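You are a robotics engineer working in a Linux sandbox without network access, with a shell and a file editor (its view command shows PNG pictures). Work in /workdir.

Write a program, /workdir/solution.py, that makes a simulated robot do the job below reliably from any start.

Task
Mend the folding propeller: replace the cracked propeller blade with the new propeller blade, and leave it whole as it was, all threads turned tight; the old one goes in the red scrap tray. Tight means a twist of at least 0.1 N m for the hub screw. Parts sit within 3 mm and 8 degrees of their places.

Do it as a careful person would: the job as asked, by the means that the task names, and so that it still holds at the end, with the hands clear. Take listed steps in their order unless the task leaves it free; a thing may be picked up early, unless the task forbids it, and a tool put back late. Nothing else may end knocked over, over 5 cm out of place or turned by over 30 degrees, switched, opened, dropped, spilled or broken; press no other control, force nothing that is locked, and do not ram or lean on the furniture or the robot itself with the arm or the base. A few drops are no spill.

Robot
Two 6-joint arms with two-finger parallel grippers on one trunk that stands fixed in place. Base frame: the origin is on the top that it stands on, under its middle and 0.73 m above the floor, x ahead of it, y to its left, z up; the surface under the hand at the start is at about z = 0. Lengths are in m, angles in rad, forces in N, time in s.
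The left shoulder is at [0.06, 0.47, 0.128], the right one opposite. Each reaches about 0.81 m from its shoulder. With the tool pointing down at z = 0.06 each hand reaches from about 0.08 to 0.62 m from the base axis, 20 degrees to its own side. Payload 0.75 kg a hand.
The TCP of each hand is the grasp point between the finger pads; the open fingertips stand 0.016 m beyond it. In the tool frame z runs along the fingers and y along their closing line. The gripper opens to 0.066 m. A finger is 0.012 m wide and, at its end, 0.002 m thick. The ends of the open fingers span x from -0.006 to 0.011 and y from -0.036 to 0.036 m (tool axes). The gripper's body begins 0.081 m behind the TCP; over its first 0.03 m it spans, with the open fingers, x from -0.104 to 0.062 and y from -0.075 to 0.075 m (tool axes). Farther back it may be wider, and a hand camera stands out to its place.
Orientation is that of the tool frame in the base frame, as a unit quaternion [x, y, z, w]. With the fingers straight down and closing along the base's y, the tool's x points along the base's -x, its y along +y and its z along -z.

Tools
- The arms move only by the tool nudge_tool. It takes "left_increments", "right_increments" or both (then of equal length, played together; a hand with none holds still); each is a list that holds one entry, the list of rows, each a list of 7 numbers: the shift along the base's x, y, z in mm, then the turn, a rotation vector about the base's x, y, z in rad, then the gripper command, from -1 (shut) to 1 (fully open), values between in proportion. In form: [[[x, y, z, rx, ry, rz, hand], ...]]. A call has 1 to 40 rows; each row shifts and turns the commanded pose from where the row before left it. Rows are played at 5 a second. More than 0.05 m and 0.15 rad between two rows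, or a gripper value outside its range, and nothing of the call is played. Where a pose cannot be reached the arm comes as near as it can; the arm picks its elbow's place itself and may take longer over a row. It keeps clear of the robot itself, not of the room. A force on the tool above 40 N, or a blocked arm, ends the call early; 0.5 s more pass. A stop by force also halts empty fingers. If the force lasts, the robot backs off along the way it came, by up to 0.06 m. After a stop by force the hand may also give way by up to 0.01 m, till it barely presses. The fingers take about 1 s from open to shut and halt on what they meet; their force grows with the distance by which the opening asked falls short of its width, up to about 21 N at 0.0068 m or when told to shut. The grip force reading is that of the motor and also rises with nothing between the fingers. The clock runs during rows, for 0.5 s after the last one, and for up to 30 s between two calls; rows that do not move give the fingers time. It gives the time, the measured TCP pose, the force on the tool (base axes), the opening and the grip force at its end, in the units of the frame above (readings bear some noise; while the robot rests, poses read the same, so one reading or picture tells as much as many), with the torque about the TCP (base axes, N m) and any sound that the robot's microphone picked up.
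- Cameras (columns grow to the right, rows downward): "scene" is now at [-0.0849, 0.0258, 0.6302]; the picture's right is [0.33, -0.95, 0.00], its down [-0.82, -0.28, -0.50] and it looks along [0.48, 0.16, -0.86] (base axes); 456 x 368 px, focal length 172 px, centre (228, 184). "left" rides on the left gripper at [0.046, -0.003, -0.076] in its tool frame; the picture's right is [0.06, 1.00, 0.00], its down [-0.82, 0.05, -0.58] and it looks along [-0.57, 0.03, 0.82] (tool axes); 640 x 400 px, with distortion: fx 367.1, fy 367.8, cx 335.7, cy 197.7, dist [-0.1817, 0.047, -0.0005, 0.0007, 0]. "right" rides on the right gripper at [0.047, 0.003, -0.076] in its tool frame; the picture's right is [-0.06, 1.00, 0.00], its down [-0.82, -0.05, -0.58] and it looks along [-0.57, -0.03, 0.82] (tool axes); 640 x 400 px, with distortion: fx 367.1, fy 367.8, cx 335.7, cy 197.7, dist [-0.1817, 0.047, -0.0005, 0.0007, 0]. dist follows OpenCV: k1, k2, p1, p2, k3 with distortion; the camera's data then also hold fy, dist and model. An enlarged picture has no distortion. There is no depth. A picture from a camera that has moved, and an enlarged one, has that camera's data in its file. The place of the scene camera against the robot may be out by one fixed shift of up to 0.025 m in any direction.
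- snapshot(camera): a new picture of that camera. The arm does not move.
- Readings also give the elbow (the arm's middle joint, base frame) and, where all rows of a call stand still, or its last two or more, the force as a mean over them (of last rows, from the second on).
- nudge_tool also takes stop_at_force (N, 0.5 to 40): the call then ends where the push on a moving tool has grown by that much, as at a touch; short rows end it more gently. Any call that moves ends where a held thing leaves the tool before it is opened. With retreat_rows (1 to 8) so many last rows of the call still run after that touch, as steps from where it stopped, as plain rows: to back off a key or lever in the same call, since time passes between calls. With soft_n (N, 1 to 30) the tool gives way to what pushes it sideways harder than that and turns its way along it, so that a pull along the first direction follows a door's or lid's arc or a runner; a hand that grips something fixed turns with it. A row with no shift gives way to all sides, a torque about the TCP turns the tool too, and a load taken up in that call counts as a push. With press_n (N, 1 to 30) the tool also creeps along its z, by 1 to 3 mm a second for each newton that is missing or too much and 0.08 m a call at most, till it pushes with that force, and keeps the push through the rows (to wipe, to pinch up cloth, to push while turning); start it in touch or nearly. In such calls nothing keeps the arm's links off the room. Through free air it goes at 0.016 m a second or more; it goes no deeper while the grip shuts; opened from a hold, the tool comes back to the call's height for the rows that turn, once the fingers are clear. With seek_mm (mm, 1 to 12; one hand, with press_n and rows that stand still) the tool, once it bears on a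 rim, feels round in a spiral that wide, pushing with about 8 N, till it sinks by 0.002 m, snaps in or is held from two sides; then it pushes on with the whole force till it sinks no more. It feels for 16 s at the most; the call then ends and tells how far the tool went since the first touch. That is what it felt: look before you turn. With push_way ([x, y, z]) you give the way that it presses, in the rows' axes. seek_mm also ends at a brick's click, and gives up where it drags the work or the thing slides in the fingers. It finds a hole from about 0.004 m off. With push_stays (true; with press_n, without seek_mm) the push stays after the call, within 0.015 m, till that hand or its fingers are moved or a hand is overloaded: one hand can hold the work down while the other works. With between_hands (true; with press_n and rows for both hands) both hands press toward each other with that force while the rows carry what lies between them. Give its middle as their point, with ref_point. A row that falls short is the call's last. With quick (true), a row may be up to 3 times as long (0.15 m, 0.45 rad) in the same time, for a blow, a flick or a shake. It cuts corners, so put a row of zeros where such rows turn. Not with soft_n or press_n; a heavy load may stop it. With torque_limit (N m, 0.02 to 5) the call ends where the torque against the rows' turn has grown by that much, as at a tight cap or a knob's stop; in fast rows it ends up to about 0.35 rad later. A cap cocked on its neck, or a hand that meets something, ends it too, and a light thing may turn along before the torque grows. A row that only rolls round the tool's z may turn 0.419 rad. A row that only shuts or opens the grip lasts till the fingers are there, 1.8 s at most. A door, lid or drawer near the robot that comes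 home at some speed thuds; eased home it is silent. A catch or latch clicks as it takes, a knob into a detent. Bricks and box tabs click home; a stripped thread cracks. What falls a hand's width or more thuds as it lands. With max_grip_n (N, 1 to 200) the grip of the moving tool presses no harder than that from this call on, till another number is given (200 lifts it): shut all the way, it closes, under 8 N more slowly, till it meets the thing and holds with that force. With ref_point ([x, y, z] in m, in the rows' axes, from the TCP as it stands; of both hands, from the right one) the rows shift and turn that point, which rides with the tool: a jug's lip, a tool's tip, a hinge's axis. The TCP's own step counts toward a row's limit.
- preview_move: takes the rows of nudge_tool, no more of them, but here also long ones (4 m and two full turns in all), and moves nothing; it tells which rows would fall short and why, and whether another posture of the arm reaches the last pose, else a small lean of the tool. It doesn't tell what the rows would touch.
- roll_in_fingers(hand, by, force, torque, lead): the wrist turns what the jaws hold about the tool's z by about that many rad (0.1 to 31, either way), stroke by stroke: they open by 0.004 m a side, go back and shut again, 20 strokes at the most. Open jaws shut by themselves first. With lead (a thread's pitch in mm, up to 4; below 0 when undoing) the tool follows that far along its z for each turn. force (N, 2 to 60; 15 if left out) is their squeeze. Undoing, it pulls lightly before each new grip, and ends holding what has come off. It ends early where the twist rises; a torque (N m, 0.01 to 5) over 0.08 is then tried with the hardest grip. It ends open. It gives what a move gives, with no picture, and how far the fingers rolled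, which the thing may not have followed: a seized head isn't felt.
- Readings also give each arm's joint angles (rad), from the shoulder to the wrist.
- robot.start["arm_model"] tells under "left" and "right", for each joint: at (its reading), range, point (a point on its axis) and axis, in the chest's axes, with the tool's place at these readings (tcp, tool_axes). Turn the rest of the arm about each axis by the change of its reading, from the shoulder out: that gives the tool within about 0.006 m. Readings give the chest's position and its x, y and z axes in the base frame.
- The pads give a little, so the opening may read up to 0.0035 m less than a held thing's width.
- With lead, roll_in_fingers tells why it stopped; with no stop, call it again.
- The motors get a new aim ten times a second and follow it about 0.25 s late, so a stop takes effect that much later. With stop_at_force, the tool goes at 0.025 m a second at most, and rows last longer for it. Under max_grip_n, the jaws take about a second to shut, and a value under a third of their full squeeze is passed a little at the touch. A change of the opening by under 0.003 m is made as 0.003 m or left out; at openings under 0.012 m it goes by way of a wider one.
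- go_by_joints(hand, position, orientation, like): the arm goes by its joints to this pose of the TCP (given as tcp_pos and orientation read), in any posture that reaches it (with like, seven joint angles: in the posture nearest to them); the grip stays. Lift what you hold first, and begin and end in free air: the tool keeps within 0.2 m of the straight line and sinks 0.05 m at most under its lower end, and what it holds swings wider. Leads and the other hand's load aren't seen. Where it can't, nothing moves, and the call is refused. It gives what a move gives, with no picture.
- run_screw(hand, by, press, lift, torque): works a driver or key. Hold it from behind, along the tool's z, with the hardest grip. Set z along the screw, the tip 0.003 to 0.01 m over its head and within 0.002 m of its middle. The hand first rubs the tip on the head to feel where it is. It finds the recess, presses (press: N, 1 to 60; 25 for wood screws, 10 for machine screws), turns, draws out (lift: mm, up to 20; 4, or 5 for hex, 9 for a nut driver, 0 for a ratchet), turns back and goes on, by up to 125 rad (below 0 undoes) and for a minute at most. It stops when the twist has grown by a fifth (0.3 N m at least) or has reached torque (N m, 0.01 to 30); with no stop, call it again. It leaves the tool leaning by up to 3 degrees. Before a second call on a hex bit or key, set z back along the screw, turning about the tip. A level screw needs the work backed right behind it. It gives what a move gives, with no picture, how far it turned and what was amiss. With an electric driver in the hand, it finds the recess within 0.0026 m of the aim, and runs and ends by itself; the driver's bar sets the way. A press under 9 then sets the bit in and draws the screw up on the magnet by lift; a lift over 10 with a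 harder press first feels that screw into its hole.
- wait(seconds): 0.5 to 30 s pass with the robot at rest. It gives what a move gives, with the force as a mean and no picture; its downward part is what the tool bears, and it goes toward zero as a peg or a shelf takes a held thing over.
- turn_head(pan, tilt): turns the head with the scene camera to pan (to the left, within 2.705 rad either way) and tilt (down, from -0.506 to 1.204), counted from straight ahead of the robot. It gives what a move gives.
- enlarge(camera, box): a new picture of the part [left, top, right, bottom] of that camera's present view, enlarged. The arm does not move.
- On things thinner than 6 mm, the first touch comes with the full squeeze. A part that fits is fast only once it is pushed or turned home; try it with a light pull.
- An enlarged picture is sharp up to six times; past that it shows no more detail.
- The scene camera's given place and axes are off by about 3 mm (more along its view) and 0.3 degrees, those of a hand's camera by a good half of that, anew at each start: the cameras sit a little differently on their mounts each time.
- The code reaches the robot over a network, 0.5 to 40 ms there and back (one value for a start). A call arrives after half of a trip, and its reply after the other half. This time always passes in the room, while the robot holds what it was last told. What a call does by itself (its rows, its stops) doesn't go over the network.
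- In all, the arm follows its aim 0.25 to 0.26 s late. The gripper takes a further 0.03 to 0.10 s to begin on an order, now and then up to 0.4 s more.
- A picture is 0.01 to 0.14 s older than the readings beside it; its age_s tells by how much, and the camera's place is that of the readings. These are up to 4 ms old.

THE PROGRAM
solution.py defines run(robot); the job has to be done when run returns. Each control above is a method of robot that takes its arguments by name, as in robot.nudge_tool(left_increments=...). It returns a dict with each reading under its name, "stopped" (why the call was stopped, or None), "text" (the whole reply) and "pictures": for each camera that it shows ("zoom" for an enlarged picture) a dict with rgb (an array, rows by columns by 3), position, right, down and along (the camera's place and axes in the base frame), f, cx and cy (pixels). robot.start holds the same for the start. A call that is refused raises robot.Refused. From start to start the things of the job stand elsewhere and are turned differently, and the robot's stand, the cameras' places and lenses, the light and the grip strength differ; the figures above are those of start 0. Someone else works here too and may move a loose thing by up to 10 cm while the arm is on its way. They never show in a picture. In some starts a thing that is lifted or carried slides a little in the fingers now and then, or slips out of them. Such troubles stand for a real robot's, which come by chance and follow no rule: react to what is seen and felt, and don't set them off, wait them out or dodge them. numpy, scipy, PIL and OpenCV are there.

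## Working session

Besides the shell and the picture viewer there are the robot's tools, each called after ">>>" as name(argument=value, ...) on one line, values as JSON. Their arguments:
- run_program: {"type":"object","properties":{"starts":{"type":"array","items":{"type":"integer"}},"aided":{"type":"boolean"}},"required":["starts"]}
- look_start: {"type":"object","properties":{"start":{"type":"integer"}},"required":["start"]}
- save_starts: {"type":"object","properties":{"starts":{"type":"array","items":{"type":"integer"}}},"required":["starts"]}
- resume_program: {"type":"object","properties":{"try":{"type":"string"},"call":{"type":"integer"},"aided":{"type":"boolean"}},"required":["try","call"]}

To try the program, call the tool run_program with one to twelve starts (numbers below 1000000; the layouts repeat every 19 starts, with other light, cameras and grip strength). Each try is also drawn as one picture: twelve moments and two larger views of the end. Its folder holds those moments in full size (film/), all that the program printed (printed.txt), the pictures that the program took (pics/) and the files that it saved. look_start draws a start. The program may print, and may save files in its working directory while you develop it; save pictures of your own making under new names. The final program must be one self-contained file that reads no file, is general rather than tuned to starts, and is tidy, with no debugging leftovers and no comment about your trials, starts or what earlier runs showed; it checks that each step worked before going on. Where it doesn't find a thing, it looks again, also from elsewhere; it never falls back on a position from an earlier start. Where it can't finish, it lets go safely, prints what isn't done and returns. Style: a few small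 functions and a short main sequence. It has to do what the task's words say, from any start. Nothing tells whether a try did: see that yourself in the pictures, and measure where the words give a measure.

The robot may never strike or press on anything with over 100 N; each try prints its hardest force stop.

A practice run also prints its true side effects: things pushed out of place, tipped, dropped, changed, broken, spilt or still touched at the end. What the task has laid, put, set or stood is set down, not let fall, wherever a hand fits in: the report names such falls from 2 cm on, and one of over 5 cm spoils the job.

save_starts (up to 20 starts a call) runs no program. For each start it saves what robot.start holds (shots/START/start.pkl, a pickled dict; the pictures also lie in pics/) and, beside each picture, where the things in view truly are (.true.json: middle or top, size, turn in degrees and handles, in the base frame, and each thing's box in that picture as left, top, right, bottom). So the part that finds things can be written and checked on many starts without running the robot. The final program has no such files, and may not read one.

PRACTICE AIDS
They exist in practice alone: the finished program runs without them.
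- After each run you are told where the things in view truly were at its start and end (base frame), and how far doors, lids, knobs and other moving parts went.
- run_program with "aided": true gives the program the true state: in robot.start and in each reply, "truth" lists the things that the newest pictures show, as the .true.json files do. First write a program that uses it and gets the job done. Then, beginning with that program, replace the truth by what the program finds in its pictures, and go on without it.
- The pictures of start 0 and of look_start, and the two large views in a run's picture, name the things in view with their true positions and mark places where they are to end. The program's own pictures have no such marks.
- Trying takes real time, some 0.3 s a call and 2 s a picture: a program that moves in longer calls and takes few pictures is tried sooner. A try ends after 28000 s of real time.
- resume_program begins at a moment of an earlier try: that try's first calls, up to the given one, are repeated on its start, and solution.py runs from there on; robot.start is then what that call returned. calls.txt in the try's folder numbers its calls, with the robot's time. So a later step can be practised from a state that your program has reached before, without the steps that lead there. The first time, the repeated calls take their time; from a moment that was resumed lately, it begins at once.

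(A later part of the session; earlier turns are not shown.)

>>> run_program(starts=[100,101,102,103,104,105,106,107,108,109,110,111])

```text
start 100: the program ran to its end; ended at 1466 s after 1142 calls; force stops 0; side effects: none; picture: runs/101_start100/film.png
truly, at the start (base frame, m): propeller blade middle [0.305, 0.046, 0.067], turned 90.0 degrees; propeller blade middle [0.061, 0.144, 0.005], turned 33.0 degrees; hub plate middle [0.305, -0.05, 0.08], turned -90.0 degrees; spinner cap middle [0.305, -0.05, 0.094], turned -90.0 degrees; cracked propeller blade middle [0.305, -0.146, 0.067], turned -90.0 degrees; scrap top [0.42, 0.17, 0.004], turned -90.0 degrees; screw block middle [0.402, -0.201, 0.004], turned -113.0 degrees; red scrap tray middle [0.42, 0.17, 0.011], turned -90.0 degrees; cross screwdriver middle [0.134, -0.133, 0.015], turned 118.0 degrees; propeller leaflet middle [0.594, -0.029, 0.133], turned -90.0 degrees; camera lens middle [0.41, 0.405, 0.015], turned -90.0 degrees; lens cap middle [0.225, 0.405, 0.006], turned -90.0 degrees; gimbal yoke middle [0.57, -0.38, 0.033], turned -92.0 degrees; large silver thumb nut middle [0.225, 0.48, 0.007], turned -90.0 degrees; survey camera middle [0.41, 0.515, 0.022], turned -90.0 degrees
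truly, at the end (base frame, m): propeller blade middle [0.305, 0.046, 0.067], turned 90.0 degrees; propeller blade middle [0.304, -0.146, 0.067], turned -91.0 degrees; hub plate middle [0.305, -0.049, 0.08], turned -87.0 degrees; spinner cap middle [0.305, -0.05, 0.094], turned -91.0 degrees; cracked propeller blade middle [0.417, 0.175, 0.009], turned -90.0 degrees; scrap top [0.42, 0.17, 0.004], turned -90.0 degrees; lens cap middle [0.225, 0.405, 0.006], turned -90.0 degrees; camera lens middle [0.41, 0.405, 0.015], turned -90.0 degrees; large silver thumb nut middle [0.225, 0.48, 0.007], turned -90.0 degrees; screw block middle [0.402, -0.201, 0.004], turned -113.0 degrees; survey camera middle [0.41, 0.515, 0.022], turned -90.0 degrees; red scrap tray middle [0.42, 0.17, 0.011], turned -90.0 degrees; pan motor middle [0.225, 0.555, 0.01], turned -90.0 degrees; cross screwdriver middle [0.134, -0.133, 0.015], turned 118.0 degrees; gimbal yoke middle [0.57, -0.38, 0.033], turned -92.0 degrees; gimbal mounting plate middle [0.31, 0.68, 0.024], turned -90.0 degrees

start 101: the program ran to its end; ended at 1313 s after 1018 calls; force stops 0; side effects: none; picture: runs/101_start101/film.png
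truly, at the start (base frame, m): propeller blade middle [0.305, 0.046, 0.067], turned 90.0 degrees; propeller blade middle [0.142, 0.074, 0.005], turned -128.0 degrees; hub plate middle [0.305, -0.05, 0.08], turned -90.0 degrees; spinner cap middle [0.305, -0.05, 0.094], turned -90.0 degrees; cracked propeller blade middle [0.305, -0.146, 0.067], turned -90.0 degrees; scrap top [0.42, 0.17, 0.004], turned -90.0 degrees; red scrap tray middle [0.42, 0.17, 0.011], turned -90.0 degrees; screw block middle [0.386, -0.032, 0.004], turned -77.0 degrees; propeller leaflet middle [0.581, 0.012, 0.133], turned -88.0 degrees; cross screwdriver middle [0.156, -0.258, 0.015], turned 79.0 degrees; camera lens middle [0.41, 0.405, 0.015], turned -90.0 degrees; lens cap middle [0.225, 0.405, 0.006], turned -90.0 degrees; gimbal yoke middle [0.57, -0.38, 0.033], turned -92.0 degrees; large silver thumb nut middle [0.225, 0.48, 0.007], turned -90.0 degrees
truly, at the end (base frame, m): propeller blade middle [0.305, 0.046, 0.067], turned 90.0 degrees; propeller blade middle [0.304, -0.146, 0.067], turned -90.0 degrees; hub plate middle [0.306, -0.05, 0.08], turned -89.0 degrees; spinner cap middle [0.305, -0.05, 0.094], turned -91.0 degrees; cracked propeller blade middle [0.42, 0.171, 0.009], turned -90.0 degrees; scrap top [0.42, 0.17, 0.004], turned -90.0 degrees; lens cap middle [0.225, 0.405, 0.006], turned -90.0 degrees; camera lens middle [0.41, 0.405, 0.015], turned -90.0 degrees; cross screwdriver middle [0.156, -0.258, 0.015], turned 79.0 degrees; large silver thumb nut middle [0.225, 0.48, 0.007], turned -90.0 degrees; red scrap tray middle [0.42, 0.17, 0.011], turned -90.0 degrees; survey camera middle [0.41, 0.515, 0.022], turned -90.0 degrees; pan motor middle [0.225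, 0.555, 0.01], turned -90.0 degrees; gimbal yoke middle [0.57, -0.38, 0.033], turned -92.0 degrees; screw block middle [0.386, -0.032, 0.004], turned -77.0 degrees; gimbal mounting plate middle [0.31, 0.68, 0.024], turned -90.0 degrees

start 102: the program ran to its end; ended at 1289 s after 992 calls; force stops 0; side effects: none; picture: runs/101_start102/film.png
truly, at the start (base frame, m): propeller blade middle [0.355, 0.046, 0.067], turned 90.0 degrees; propeller blade middle [0.173, 0.041, 0.005], turned -155.0 degrees; hub plate middle [0.355, -0.05, 0.08], turned -90.0 degrees; spinner cap middle [0.355, -0.05, 0.094], turned -90.0 degrees; cracked propeller blade middle [0.355, -0.146, 0.067], turned -90.0 degrees; scrap top [0.47, 0.17, 0.004], turned -90.0 degrees; red scrap tray middle [0.47, 0.17, 0.011], turned -90.0 degrees; cross screwdriver middle [0.176, -0.215, 0.015], turned 52.0 degrees; screw block middle [0.459, -0.202, 0.004], turned -71.0 degrees; lens cap middle [0.275, 0.405, 0.006], turned -90.0 degrees; camera lens middle [0.46, 0.405, 0.015], turned -90.0 degrees; propeller leaflet middle [0.637, -0.043, 0.133], turned -91.0 degrees; large silver thumb nut middle [0.275, 0.48, 0.007], turned -90.0 degrees
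truly, at the end (base frame, m): propeller blade middle [0.356, 0.046, 0.067], turned 90.0 degrees; propeller blade middle [0.354, -0.146, 0.067], turned -90.0 degrees; hub plate middle [0.355, -0.05, 0.08], turned -88.0 degrees; spinner cap middle [0.355, -0.05, 0.094], turned -90.0 degrees; cracked propeller blade middle [0.471, 0.171, 0.009], turned -90.0 degrees; scrap top [0.47, 0.17, 0.004], turned -90.0 degrees; lens cap middle [0.275, 0.405, 0.006], turned -90.0 degrees; large silver thumb nut middle [0.275, 0.48, 0.007], turned -90.0 degrees; camera lens middle [0.46, 0.405, 0.015], turned -90.0 degrees; cross screwdriver middle [0.176, -0.215, 0.015], turned 52.0 degrees; screw block middle [0.46, -0.202, 0.004], turned -71.0 degrees; pan motor middle [0.275, 0.555, 0.01], turned -90.0 degrees; survey camera middle [0.46, 0.515, 0.022], turned -90.0 degrees; red scrap tray middle [0.47, 0.17, 0.011], turned -90.0 degrees; gimbal yoke middle [0.62, -0.38, 0.033], turned -92.0 degrees; gimbal mounting plate middle [0.36, 0.68, 0.024], turned -90.0 degrees

start 103: the program ran to its end; ended at 1298 s after 1038 calls; force stops 0; side effects: none; picture: runs/101_start103/film.png
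truly, at the start (base frame, m): propeller blade middle [0.355, 0.046, 0.067], turned 90.0 degrees; propeller blade middle [0.191, 0.049, 0.005], turned -26.0 degrees; hub plate middle [0.355, -0.05, 0.08], turned -90.0 degrees; spinner cap middle [0.355, -0.05, 0.094], turned -90.0 degrees; cracked propeller blade middle [0.355, -0.146, 0.067], turned -90.0 degrees; scrap top [0.47, 0.17, 0.004], turned -90.0 degrees; red scrap tray middle [0.47, 0.17, 0.011], turned -90.0 degrees; screw block middle [0.462, -0.112, 0.004], turned -117.0 degrees; cross screwdriver middle [0.165, -0.235, 0.015], turned 67.0 degrees; propeller leaflet middle [0.63, -0.029, 0.133], turned -93.0 degrees; lens cap middle [0.275, 0.405, 0.006], turned -90.0 degrees; camera lens middle [0.46, 0.405, 0.015], turned -90.0 degrees; large silver thumb nut middle [0.275, 0.48, 0.007], turned -90.0 degrees; gimbal yoke middle [0.62, -0.38, 0.033], turned -92.0 degrees
truly, at the end (base frame, m): propeller blade middle [0.354, 0.046, 0.067], turned 91.0 degrees; propeller blade middle [0.354, -0.146, 0.067], turned -91.0 degrees; hub plate middle [0.355, -0.05, 0.08], turned -87.0 degrees; spinner cap middle [0.355, -0.05, 0.094], turned -89.0 degrees; cracked propeller blade middle [0.469, 0.172, 0.009], turned -90.0 degrees; scrap top [0.469, 0.17, 0.004], turned -89.0 degrees; lens cap middle [0.275, 0.405, 0.006], turned -90.0 degrees; large silver thumb nut middle [0.275, 0.48, 0.007], turned -90.0 degrees; cross screwdriver middle [0.165, -0.235, 0.015], turned 67.0 degrees; camera lens middle [0.46, 0.405, 0.015], turned -90.0 degrees; pan motor middle [0.275, 0.555, 0.01], turned -90.0 degrees; red scrap tray middle [0.469, 0.17, 0.011], turned -89.0 degrees; survey camera middle [0.46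, 0.515, 0.022], turned -90.0 degrees; screw block middle [0.462, -0.112, 0.004], turned -117.0 degrees; gimbal yoke middle [0.62, -0.38, 0.033], turned -92.0 degrees; gimbal mounting plate middle [0.36, 0.68, 0.024], turned -90.0 degrees

start 104: the program ran to its end; ended at 833 s after 654 calls; force stops 0; side effects: none; picture: runs/101_start104/film.png
truly, at the start (base frame, m): propeller blade middle [0.255, 0.046, 0.067], turned 90.0 degrees; propeller blade middle [0.164, 0.031, 0.005], turned -69.0 degrees; spinner cap middle [0.255, -0.05, 0.094], turned -90.0 degrees; cracked propeller blade middle [0.255, -0.146, 0.067], turned -90.0 degrees; scrap top [0.37, 0.17, 0.004], turned -90.0 degrees; red scrap tray middle [0.37, 0.17, 0.011], turned -90.0 degrees; screw block middle [0.382, -0.201, 0.004], turned -83.0 degrees; propeller leaflet middle [0.531, -0.024, 0.133], turned -87.0 degrees; cross screwdriver middle [0.037, -0.174, 0.015], turned 102.0 degrees; camera lens middle [0.36, 0.405, 0.015], turned -90.0 degrees; gimbal yoke middle [0.52, -0.38, 0.033], turned -92.0 degrees; lens cap middle [0.175, 0.405, 0.006], turned -90.0 degrees
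truly, at the end (base frame, m): propeller blade middle [0.255, 0.046, 0.067], turned 90.0 degrees; propeller blade middle [0.164, 0.031, 0.005], turned -69.0 degrees; hub plate middle [0.377, -0.233, 0.015], turned -38.0 degrees; hub screw middle [0.363, -0.222, 0.008], turned 112.0 degrees; hub screw middle [0.391, -0.244, 0.008], turned 138.0 degrees; spinner cap middle [0.401, -0.301, 0.018], turned -90.0 degrees; cracked propeller blade middle [0.265, -0.15, 0.067], turned -100.0 degrees; scrap top [0.37, 0.17, 0.004], turned -90.0 degrees; camera lens middle [0.36, 0.405, 0.015], turned -90.0 degrees; lens cap middle [0.175, 0.405, 0.006], turned -90.0 degrees; screw block middle [0.382, -0.201, 0.004], turned -83.0 degrees; survey camera middle [0.36, 0.515, 0.022], turned -90.0 degrees; red scrap tray middle [0.37, 0.17, 0.011], turned -90.0 degrees; large silver thumb nut middle [0.175, 0.48, 0.007], turned -90.0 degrees; gimbal yoke middle [0.52, -0.38, 0.033], turned -92.0 degrees; pan motor middle [0.175, 0.555, 0.01], turned -90.0 degrees
Trying again: the cracked blade has left the fingers
Trying again: the cracked blade is not where it was
Trying again: the cracked blade is not where it was
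Trying again: the cracked blade is not where it was
Trying again: the cracked blade is not where it was
Trying again: the cracked blade is not where it was
Stopped, as it went wrong too often. Not done: put the cracked blade in the scrap tray; set the new blade on its pin; put the hub plate back; turn the screws tight; push the spinner cap on

start 105: the program ran to its end; ended at 1347 s after 1058 calls; force stops 0; side effects: none; picture: runs/101_start105/film.png
truly, at the start (base frame, m): propeller blade middle [0.305, -0.004, 0.067], turned 90.0 degrees; propeller blade middle [0.228, 0.184, 0.005], turned 71.0 degrees; hub plate middle [0.305, -0.1, 0.08], turned -90.0 degrees; spinner cap middle [0.305, -0.1, 0.094], turned -90.0 degrees; cracked propeller blade middle [0.305, -0.196, 0.067], turned -90.0 degrees; scrap top [0.42, 0.12, 0.004], turned -90.0 degrees; screw block middle [0.4, -0.156, 0.004], turned -108.0 degrees; red scrap tray middle [0.42, 0.12, 0.011], turned -90.0 degrees; cross screwdriver middle [0.143, -0.237, 0.015], turned 109.0 degrees; propeller leaflet middle [0.583, -0.066, 0.133], turned -89.0 degrees; gimbal yoke middle [0.57, -0.43, 0.033], turned -92.0 degrees; lens cap middle [0.225, 0.355, 0.006], turned -90.0 degrees; camera lens middle [0.41, 0.355, 0.015], turned -90.0 degrees
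truly, at the end (base frame, m): propeller blade middle [0.305, -0.004, 0.067], turned 90.0 degrees; propeller blade middle [0.304, -0.196, 0.067], turned -90.0 degrees; hub plate middle [0.305, -0.101, 0.08], turned -86.0 degrees; spinner cap middle [0.305, -0.1, 0.094], turned -90.0 degrees; cracked propeller blade middle [0.419, 0.122, 0.009], turned -90.0 degrees; scrap top [0.42, 0.12, 0.004], turned -90.0 degrees; lens cap middle [0.225, 0.355, 0.006], turned -90.0 degrees; camera lens middle [0.41, 0.355, 0.015], turned -90.0 degrees; large silver thumb nut middle [0.225, 0.43, 0.007], turned -90.0 degrees; survey camera middle [0.41, 0.465, 0.022], turned -90.0 degrees; cross screwdriver middle [0.143, -0.237, 0.015], turned 109.0 degrees; pan motor middle [0.225, 0.505, 0.01], turned -90.0 degrees; screw block middle [0.4, -0.156, 0.004], turned -108.0 degrees; red scrap tray middle [0.42, 0.12, 0.011], turned -90.0 degrees; gimbal yoke middle [0.57, -0.43, 0.033], turned -92.0 degrees; gimbal mounting plate middle [0.31, 0.63, 0.024], turned -90.0 degrees

start 106: the program ran to its end; ended at 795 s after 608 calls; force stops 0; side effects: none; picture: runs/101_start106/film.png
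truly, at the start (base frame, m): propeller blade middle [0.355, 0.046, 0.067], turned 90.0 degrees; propeller blade middle [0.185, 0.105, 0.005], turned 28.0 degrees; hub plate middle [0.355, -0.05, 0.08], turned -90.0 degrees; spinner cap middle [0.355, -0.05, 0.094], turned -90.0 degrees; cracked propeller blade middle [0.355, -0.146, 0.067], turned -90.0 degrees; scrap top [0.47, 0.17, 0.004], turned -90.0 degrees; cross screwdriver middle [0.24, -0.141, 0.015], turned 92.0 degrees; red scrap tray middle [0.47, 0.17, 0.011], turned -90.0 degrees; screw block middle [0.461, -0.139, 0.004], turned -57.0 degrees; propeller leaflet middle [0.64, 0.068, 0.133], turned -89.0 degrees; lens cap middle [0.275, 0.405, 0.006], turned -90.0 degrees; camera lens middle [0.46, 0.405, 0.015], turned -90.0 degrees; large silver thumb nut middle [0.275, 0.48, 0.007], turned -90.0 degrees; gimbal yoke middle [0.62, -0.38, 0.033], turned -92.0 degrees
truly, at the end (base frame, m): propeller blade middle [0.355, 0.046, 0.067], turned 90.0 degrees; propeller blade middle [0.354, -0.145, 0.067], turned -91.0 degrees; hub plate middle [0.438, -0.118, 0.015], turned 77.0 degrees; hub screw middle [0.437, -0.135, 0.014], turned -129.0 degrees; hub screw middle [0.443, -0.1, 0.008], turned -140.0 degrees; spinner cap middle [0.42, -0.352, 0.018], turned -90.0 degrees; cracked propeller blade middle [0.47, 0.174, 0.009], turned -90.0 degrees; scrap top [0.47, 0.17, 0.004], turned -90.0 degrees; lens cap middle [0.275, 0.405, 0.006], turned -90.0 degrees; large silver thumb nut middle [0.275, 0.48, 0.007], turned -90.0 degrees; camera lens middle [0.46, 0.405, 0.015], turned -90.0 degrees; cross screwdriver middle [0.24, -0.141, 0.015], turned 92.0 degrees; pan motor middle [0.275, 0.555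, 0.01], turned -90.0 degrees; survey camera middle [0.46, 0.515, 0.022], turned -90.0 degrees; red scrap tray middle [0.47, 0.17, 0.011], turned -90.0 degrees; screw block middle [0.461, -0.139, 0.004], turned -57.0 degrees
Trying again: the hub plate has left the fingers
Stopped, as the screws are no longer in the hub plate. Not done: put the hub plate back; turn the screws tight; push the spinner cap on

start 107: the program ran to its end; ended at 1267 s after 982 calls; force stops 0; side effects: none; picture: runs/101_start107/film.png
truly, at the start (base frame, m): propeller blade middle [0.305, 0.046, 0.067], turned 90.0 degrees; propeller blade middle [0.156, 0.084, 0.005], turned -91.0 degrees; hub plate middle [0.305, -0.05, 0.08], turned -90.0 degrees; spinner cap middle [0.305, -0.05, 0.094], turned -90.0 degrees; cracked propeller blade middle [0.305, -0.146, 0.067], turned -90.0 degrees; scrap top [0.42, 0.17, 0.004], turned -90.0 degrees; red scrap tray middle [0.42, 0.17, 0.011], turned -90.0 degrees; screw block middle [0.429, -0.169, 0.004], turned -122.0 degrees; cross screwdriver middle [0.127, -0.152, 0.015], turned 92.0 degrees; propeller leaflet middle [0.59, -0.051, 0.133], turned -91.0 degrees; camera lens middle [0.41, 0.405, 0.015], turned -90.0 degrees; gimbal yoke middle [0.57, -0.38, 0.033], turned -92.0 degrees; lens cap middle [0.225, 0.405, 0.006], turned -90.0 degrees
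truly, at the end (base frame, m): propeller blade middle [0.304, 0.046, 0.067], turned 90.0 degrees; propeller blade middle [0.304, -0.146, 0.067], turned -91.0 degrees; hub plate middle [0.305, -0.049, 0.08], turned -87.0 degrees; spinner cap middle [0.305, -0.05, 0.094], turned -90.0 degrees; cracked propeller blade middle [0.42, 0.169, 0.009], turned -91.0 degrees; scrap top [0.42, 0.17, 0.004], turned -90.0 degrees; lens cap middle [0.225, 0.405, 0.006], turned -90.0 degrees; camera lens middle [0.41, 0.405, 0.015], turned -90.0 degrees; large silver thumb nut middle [0.225, 0.48, 0.007], turned -90.0 degrees; survey camera middle [0.41, 0.515, 0.022], turned -90.0 degrees; red scrap tray middle [0.42, 0.17, 0.011], turned -90.0 degrees; screw block middle [0.429, -0.169, 0.004], turned -122.0 degrees; pan motor middle [0.225, 0.555, 0.01], turned -90.0 degrees; cross screwdriver middle [0.127, -0.152, 0.015], turned 92.0 degrees; gimbal yoke middle [0.57, -0.38, 0.033], turned -92.0 degrees; gimbal mounting plate middle [0.31, 0.68, 0.024], turned -90.0 degrees

start 108: the program ran to its end; ended at 1239 s after 935 calls; force stops 0; side effects: none; picture: runs/101_start108/film.png
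truly, at the start (base frame, m): propeller blade middle [0.355, -0.004, 0.067], turned 90.0 degrees; propeller blade middle [0.309, 0.201, 0.005], turned -4.0 degrees; hub plate middle [0.355, -0.1, 0.08], turned -90.0 degrees; spinner cap middle [0.355, -0.1, 0.094], turned -90.0 degrees; cracked propeller blade middle [0.355, -0.196, 0.067], turned -90.0 degrees; scrap top [0.47, 0.12, 0.004], turned -90.0 degrees; cross screwdriver middle [0.23, -0.281, 0.015], turned 114.0 degrees; red scrap tray middle [0.47, 0.12, 0.011], turned -90.0 degrees; screw block middle [0.485, -0.187, 0.004], turned -80.0 degrees; lens cap middle [0.275, 0.355, 0.006], turned -90.0 degrees; propeller leaflet middle [0.639, -0.095, 0.133], turned -91.0 degrees; camera lens middle [0.46, 0.355, 0.015], turned -90.0 degrees
truly, at the end (base frame, m): propeller blade middle [0.355, -0.004, 0.067], turned 90.0 degrees; propeller blade middle [0.354, -0.195, 0.067], turned -91.0 degrees; hub plate middle [0.355, -0.1, 0.08], turned -87.0 degrees; spinner cap middle [0.355, -0.1, 0.094], turned -90.0 degrees; cracked propeller blade middle [0.471, 0.12, 0.009], turned -90.0 degrees; scrap top [0.47, 0.12, 0.004], turned -90.0 degrees; lens cap middle [0.275, 0.355, 0.006], turned -90.0 degrees; cross screwdriver middle [0.23, -0.281, 0.015], turned 114.0 degrees; large silver thumb nut middle [0.275, 0.43, 0.007], turned -90.0 degrees; camera lens middle [0.46, 0.355, 0.015], turned -90.0 degrees; pan motor middle [0.275, 0.505, 0.01], turned -90.0 degrees; survey camera middle [0.46, 0.465, 0.022], turned -90.0 degrees; screw block middle [0.485, -0.187, 0.004], turned -80.0 degrees; red scrap tray middle [0.47, 0.12, 0.011], turned -90.0 degrees; gimbal mounting plate middle [0.36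, 0.63, 0.024], turned -90.0 degrees; gimbal yoke middle [0.62, -0.43, 0.033], turned -92.0 degrees

start 109: the program ran to its end; ended at 1282 s after 1004 calls; force stops 0; side effects: none; picture: runs/101_start109/film.png
truly, at the start (base frame, m): propeller blade middle [0.355, -0.004, 0.067], turned 90.0 degrees; propeller blade middle [0.179, 0.053, 0.005], turned 30.0 degrees; hub plate middle [0.355, -0.1, 0.08], turned -90.0 degrees; spinner cap middle [0.355, -0.1, 0.094], turned -90.0 degrees; cracked propeller blade middle [0.355, -0.196, 0.067], turned -90.0 degrees; scrap top [0.47, 0.12, 0.004], turned -90.0 degrees; cross screwdriver middle [0.126, -0.173, 0.015], turned 122.0 degrees; red scrap tray middle [0.47, 0.12, 0.011], turned -90.0 degrees; screw block middle [0.507, -0.134, 0.004], turned -90.0 degrees; lens cap middle [0.275, 0.355, 0.006], turned -90.0 degrees; propeller leaflet middle [0.637, -0.055, 0.133], turned -90.0 degrees; camera lens middle [0.46, 0.355, 0.015], turned -90.0 degrees
truly, at the end (base frame, m): propeller blade middle [0.355, -0.004, 0.067], turned 90.0 degrees; propeller blade middle [0.354, -0.196, 0.067], turned -91.0 degrees; hub plate middle [0.355, -0.1, 0.08], turned -87.0 degrees; spinner cap middle [0.355, -0.1, 0.094], turned -90.0 degrees; cracked propeller blade middle [0.47, 0.128, 0.009], turned -90.0 degrees; scrap top [0.47, 0.12, 0.004], turned -90.0 degrees; lens cap middle [0.275, 0.355, 0.006], turned -90.0 degrees; large silver thumb nut middle [0.275, 0.43, 0.007], turned -90.0 degrees; camera lens middle [0.46, 0.355, 0.015], turned -90.0 degrees; pan motor middle [0.275, 0.505, 0.01], turned -90.0 degrees; survey camera middle [0.46, 0.465, 0.022], turned -90.0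 degrees; cross screwdriver middle [0.126, -0.173, 0.015], turned 122.0 degrees; red scrap tray middle [0.47, 0.12, 0.011], turned -90.0 degrees; screw block middle [0.507, -0.134, 0.004], turned -90.0 degrees; gimbal mounting plate middle [0.36, 0.63, 0.024], turned -90.0 degrees; gimbal yoke middle [0.62, -0.43, 0.033], turned -92.0 degrees

start 110: the program ran to its end; ended at 534 s after 430 calls; force stops 0; side effects: none; picture: runs/101_start110/film.png
truly, at the start (base frame, m): propeller blade middle [0.305, -0.004, 0.067], turned 90.0 degrees; propeller blade middle [0.129, 0.074, 0.005], turned -79.0 degrees; hub plate middle [0.305, -0.1, 0.08], turned -90.0 degrees; spinner cap middle [0.305, -0.1, 0.094], turned -90.0 degrees; cracked propeller blade middle [0.305, -0.196, 0.067], turned -90.0 degrees; scrap top [0.42, 0.12, 0.004], turned -90.0 degrees; red scrap tray middle [0.42, 0.12, 0.011], turned -90.0 degrees; screw block middle [0.419, -0.136, 0.004], turned -107.0 degrees; propeller leaflet middle [0.578, -0.121, 0.133], turned -90.0 degrees; cross screwdriver middle [0.123, -0.203, 0.015], turned 111.0 degrees; camera lens middle [0.41, 0.355, 0.015], turned -90.0 degrees; lens cap middle [0.225, 0.355, 0.006], turned -90.0 degrees
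truly, at the end (base frame, m): propeller blade middle [0.305, -0.004, 0.067], turned 90.0 degrees; propeller blade middle [0.129, 0.074, 0.005], turned -79.0 degrees; hub plate middle [0.305, -0.1, 0.08], turned -91.0 degrees; spinner cap middle [0.424, -0.381, 0.018], turned -90.0 degrees; cracked propeller blade middle [0.305, -0.196, 0.067], turned -90.0 degrees; scrap top [0.42, 0.12, 0.004], turned -90.0 degrees; lens cap middle [0.225, 0.355, 0.006], turned -90.0 degrees; camera lens middle [0.41, 0.355, 0.015], turned -90.0 degrees; large silver thumb nut middle [0.225, 0.43, 0.007], turned -90.0 degrees; survey camera middle [0.41, 0.465, 0.022], turned -90.0 degrees; pan motor middle [0.225, 0.505, 0.01], turned -90.0 degrees; cross screwdriver middle [0.123, -0.203, 0.015], turned 111.0 degrees; screw block middle [0.419, -0.136, 0.004], turned -107.0 degrees; red scrap tray middle [0.42, 0.12, 0.011], turned -90.0 degrees; gimbal yoke middle [0.57, -0.43, 0.033], turned -92.0 degrees; gimbal mounting plate middle [0.31, 0.63, 0.024], turned -90.0 degrees
Trying again: the hub plate has left the fingers
Stopped, as the screws are no longer in the hub plate. Not done: undo the screws and take the hub plate off; put the cracked blade in the scrap tray; set the new blade on its pin; put the hub plate back; turn the screws tight; push the spinner cap on

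start 111: the program ran to its end; ended at 1255 s after 969 calls; force stops 0; side effects: none; picture: runs/101_start111/film.png
truly, at the start (base frame, m): propeller blade middle [0.355, 0.046, 0.067], turned 90.0 degrees; propeller blade middle [0.175, 0.003, 0.005], turned -171.0 degrees; hub plate middle [0.355, -0.05, 0.08], turned -90.0 degrees; spinner cap middle [0.355, -0.05, 0.094], turned -90.0 degrees; cracked propeller blade middle [0.355, -0.146, 0.067], turned -90.0 degrees; scrap top [0.424, 0.05, 0.004], turned -90.0 degrees; screw block middle [0.433, -0.214, 0.004], turned -109.0 degrees; red scrap tray middle [0.424, 0.05, 0.011], turned -90.0 degrees; cross screwdriver middle [0.229, -0.258, 0.015], turned 85.0 degrees; propeller leaflet middle [0.626, 0.082, 0.133], turned -86.0 degrees; gimbal yoke middle [0.62, -0.38, 0.033], turned -92.0 degrees; lens cap middle [0.275, 0.405, 0.006], turned -90.0 degrees; camera lens middle [0.46, 0.405, 0.015], turned -90.0 degrees
truly, at the end (base frame, m): propeller blade middle [0.356, 0.046, 0.067], turned 89.0 degrees; propeller blade middle [0.353, -0.146, 0.067], turned -91.0 degrees; hub plate middle [0.355, -0.05, 0.08], turned -88.0 degrees; spinner cap middle [0.355, -0.05, 0.094], turned -90.0 degrees; cracked propeller blade middle [0.423, 0.048, 0.009], turned -91.0 degrees; scrap top [0.424, 0.05, 0.004], turned -90.0 degrees; cross screwdriver middle [0.229, -0.258, 0.015], turned 85.0 degrees; lens cap middle [0.275, 0.405, 0.006], turned -90.0 degrees; large silver thumb nut middle [0.275, 0.48, 0.007], turned -90.0 degrees; camera lens middle [0.46, 0.405, 0.015], turned -90.0 degrees; screw block middle [0.433, -0.214, 0.004], turned -109.0 degrees; pan motor middle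 [0.275, 0.555, 0.01], turned -90.0 degrees; survey camera middle [0.46, 0.515, 0.022], turned -90.0 degrees; red scrap tray middle [0.424, 0.05, 0.011], turned -90.0 degrees; gimbal yoke middle [0.62, -0.38, 0.033], turned -92.0 degrees; gimbal mounting plate middle [0.36, 0.68, 0.024], turned -90.0 degrees
```

```bash
cd /workdir; W=220 ./lg 101 104 | tail -n 60 | grep -v '^ s '
```

```text
in hand hub plate [ 1. 0.1 -0.4 -0.1 0.8 0.2] gap 13.6 []
set r t570 [ 1.4 0.5 -0.2 0.2 -0.2 -0.1] F [-1.1 -1.5 -2. ] gap 13.6 
ON BLOCK None [] []
===== scrap 575.1
locate scrap tray 0.99 [367.4 169.6 0. -0. -0. -95.8]
in tray 0.46 [441. 215.9 0. -0. -0. -93.8]
hand over cracked blade right 0 to [ 380. -32. 0. -0. -0. -105.] left 9
at r t596 [ 0.2 -1.5 -0.5 -0.2 0.3 -0. ] F [-2.5 -4.6 -2.8] gap 36.1 
shut r t597 [ 0.4 -0.9 -0.5 -0.1 0.2 -0. ] F [-1.1 -1.1 -0.4] gap 23.2 
up r t600 [ 1.7 -0.5 0.1 -0. 0. 0.1] F [-0.2 -0.2 -3.4] gap 23.2 
 !! right t600.8 stopped in row 4 (right hand): the held thing left the tool; the commanded pose is now the measured one 
Trying again: the cracked blade has left the fingers
in tray 0.46 [441. 215.9 0. -0. -0. -93.8]
locate cracked blade 0.42 [ 449.1 -191. 0. -0. -0. -145.9]
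leaning cracked blade 7 0.74 [ 263. -150. 67.] yaw -97 slope 0
locate scrap tray 0.99 [367. 169.9 0. -0. -0. -95.8]
in tray 0.46 [440.1 216. 0. -0. -0. -93.8]
carry cracked blade left [ -4. 0. 20. -22.4 0. 178.6] to [372.2 250. 3.9 -0. -0. -90.1]
 agree cracked blade [1. 1. 0.52 1. ]
 agree cracked blade [1. 1. 0.5 1. ]
 agree cracked blade [1. 1. 0.21 1. ]
Trying again: the cracked blade is not where it was
in tray 0.46 [439.1 216.1 0. -0. -0. -93.8]
locate cracked blade 0.56 [306.2 -98.8 0. -0. -0. -97.8]
leaning cracked blade 7 0.73 [ 261. -152. 67.] yaw -100 slope 0
locate scrap tray 0.99 [365.1 168.1 0. -0. -0. -95.8]
in tray 0.46 [440.3 216. 0. -0. -0. -93.8]
carry cracked blade left [ -4. 0. 20. -22.4 0. 178.6] to [369.4 250. 3.9 -0. -0. -89.4]
 agree cracked blade [1. 1. 0.51 1. ]
 agree cracked blade [1. 1. 0.41 0.9 ]
Trying again: the cracked blade is not where it was
in tray 0.46 [440.2 216. 0. -0. -0. -93.8]
locate cracked blade 0.58 [307.4 -99.2 0. -0. -0. -99.8]
leaning cracked blade 7 0.76 [ 259. -152. 67.] yaw -100 slope 0
locate scrap tray 0.99 [366.2 168. 0. -0. -0. -95.8]
in tray 0.46 [440.4 215.9 0. -0. -0. -93.8]
carry cracked blade left [ -4. 0. 20. -22.4 0. 178.6] to [369.6 249.9 3.9 -0. -0. -89.4]
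 agree cracked blade [1. 1. 0.51 1. ]
 agree cracked blade [1. 1. 0.53 0.99]
 agree cracked blade [1. 1. 0.35 1. ]
Trying again: the cracked blade is not where it was
in tray 0.46 [440.1 215.8 0. -0. -0. -93.8]
locate cracked blade 0.59 [ 306.5 -100. 0. -0. -0. -99.8]
leaning cracked blade 7 0.73 [ 259. -152. 67.] yaw -103 slope 0
locate scrap tray 0.99 [366.1 169.8 0. -0. -0. -95.8]
in tray 0.46 [440. 215.9 0. -0. -0. -93.8]
carry cracked blade left [ -4. 0. 20. -22.4 0. 178.6] to [369.1 249.9 3.9 -0. -0. -89.4]
 agree cracked blade [1. 1. 0.37 0.97]
Trying again: the cracked blade is not where it was
in tray 0.46 [440.1 215.9 0. -0. -0. -93.8]
locate cracked blade 0.58 [ 306.7 -102.2 0. -0. -0. -99.8]
leaning cracked blade 7 0.74 [ 260. -153. 67.] yaw -100 slope 0
locate scrap tray 0.99 [366.1 167.9 0. -0. -0. -95.8]
in tray 0.46 [440.4 215.8 0. -0. -0. -93.8]
carry cracked blade left [ -4. 0. 20. -22.4 0. 178.6] to [369.8 249.8 4. -0. 0. -89.5]
 agree cracked blade [1. 1. 0.5 1. ]
 agree cracked blade [1. 1. 0.49 0.95]
Trying again: the cracked blade is not where it was
Stopped, as it went wrong too often. Not done: put the cracked blade in the scrap tray; set the new blade on its pin; put the hub plate back; turn the screws tight; push the spinner cap on
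===== end 832.7
```

```bash
cd /workdir && grep -v '^  s ' runs/101_start106/log.txt | tail -n 22 | cut -c1-200; echo; grep -v '^  s ' runs/101_start110/log.txt | tail -n 18 | cut -c1-200
```

```text
===== fit_plate 740.8
  fit66 hub plate True 72 98 rel [-0.8  2.9  1.1 -0.   1.  -1.4] at [ 436.7 -118.3    7.    -0.    -0.   -99.9]
  agree hub plate [1.  1.  0.9 1.  1.  1. ]
  fit67 hub plate True 112 150 rel [ 0.4 -0.3  0.  -0.  -1.5  2.1] at [ 437.2 -118.1    7.    -0.    -0.  -102.5]
  agree hub plate [1.   1.   0.93 0.93 1.   1.  ]
  fit68 hub plate True 196 310 rel [ 0.5  0.1 -0.6  0.  -0.1  0.2] at [ 437.6 -118.     7.    -0.    -0.  -102.7]
  agree hub plate [1.   1.   1.   0.93 1.   1.  ]
at r t755 [ 0.6  0.7  2.7  0.3 -0.3  0. ] F [-1.3  0.2 -1.9] gap 27.0  
shut r t756 [ 0.6  0.7  2.7  0.3 -0.3  0. ] F [-1.4 -1.2 -0.1] gap 13.5  
up r t758 [ 0.9  0.6 -1.2 -0.2  0.1 -0. ] F [ 7.5  6.4 -0.5] gap 13.5  
  !! right t760.4 stopped in row 5 (right hand): the held thing left the tool; the commanded pose is now the measured one 
Trying again: the hub plate has left the fingers
  fit69 hub plate False 42 258 rel [-0.5 -0.3 -0.3  0.  -0.2  0.3] at [356.2 -50.6  72.1   0.   -0.   89.6]
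locate hub plate 0.54 [ 474.2 -148.6    0.     0.     0.    89.6]
locate hub plate 0.18 [ 438.2 -102.6    0.     0.     0.    89.6]
locate hub plate 0.85 [ 436.2 -122.6    0.     0.     0.    89.6]
propped
  fit73 hub plate True 29 38 rel [-4.3 -2.9 -0.4  1.4 -0.3 -0. ] at [ 438.3 -118.3    7.    -0.9   -1.3   89.8]
  fit74 hub plate True 276 306 rel [-0.2  0.7 -0.  -0.6  1.   0.8] at [ 438.3 -118.3    7.2    0.5   -0.7   89.8]
orient -16 0.35
Stopped, as the screws are no longer in the hub plate. Not done: put the hub plate back; turn the screws tight; push the spinner cap on
===== end 795.5

  fit30 hub plate True 98 147 rel [ 0.  -1.  -0.6  0.2  0.   0.1] at [308.9 -98.6  72.   -0.1  -0.1  90.3]
  fit31 hub plate True 102 147 rel [ 0.2  0.3 -0.1 -0.1  0.   0. ] at [308.9 -98.6  72.   -0.1  -0.1  90.3]
  fit32 hub plate True 202 319 rel [-1.   0.3 -0.5 -0.1 -0.1 -0. ] at [308.9 -98.5  72.   -0.1  -0.1  90.3]
at r t500 [ 0.4 -0.9 -0.5 -0.1 -0.1  0.1] F [-5.2 -6.6 -3.4] gap 26.7  
shut r t501 [-0.6 -0.7 -0.5 -0.1  0.2  0.1] F [ 0.7  1.7 -0.4] gap 13.6  
up r t504 [-0.9 -0.7 -1.1  0.1  0.2 -0. ] F [-1.1 -1.1 -2.3] gap 13.6  
  !! right t505.9 stopped in row 3 (right hand): the held thing left the tool; the commanded pose is now the measured one 
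  fit33 screw block True 33 33 rel [ 0.  -2.1 -1.   0.1  0.1 -0. ] at [ 421.5 -135.5   -0.1   -0.     0.  -106.4]
Trying again: the hub plate has left the fingers
locate hub plate 0.60 [ 510.1 -314.6    0.     0.     0.   118.6]
locate hub plate 0.58 [ 424.1 -144.6    0.     0.     0.   118.6]
locate hub plate 0.62 [ 508.1 -314.6    0.     0.     0.   118.6]
propped
  fit37 hub plate True 14 51 rel [  3.  -38.5   7.   -0.2  -1.3   0.9] at [ 542.2 -317.5   21.3    1.2   -1.5  118.6]
  fit38 hub plate False 29 301 rel [ 0.  0.  0.  0. -0.  0.] at [ 542.1 -317.5   21.3    1.2   -1.5  118.6]
orient -73 0.14
Stopped, as the screws are no longer in the hub plate. Not done: undo the screws and take the hub plate off; put the cracked blade in the scrap tray; set the new blade on its pin; put the hub plate ba
===== end 534.2
```

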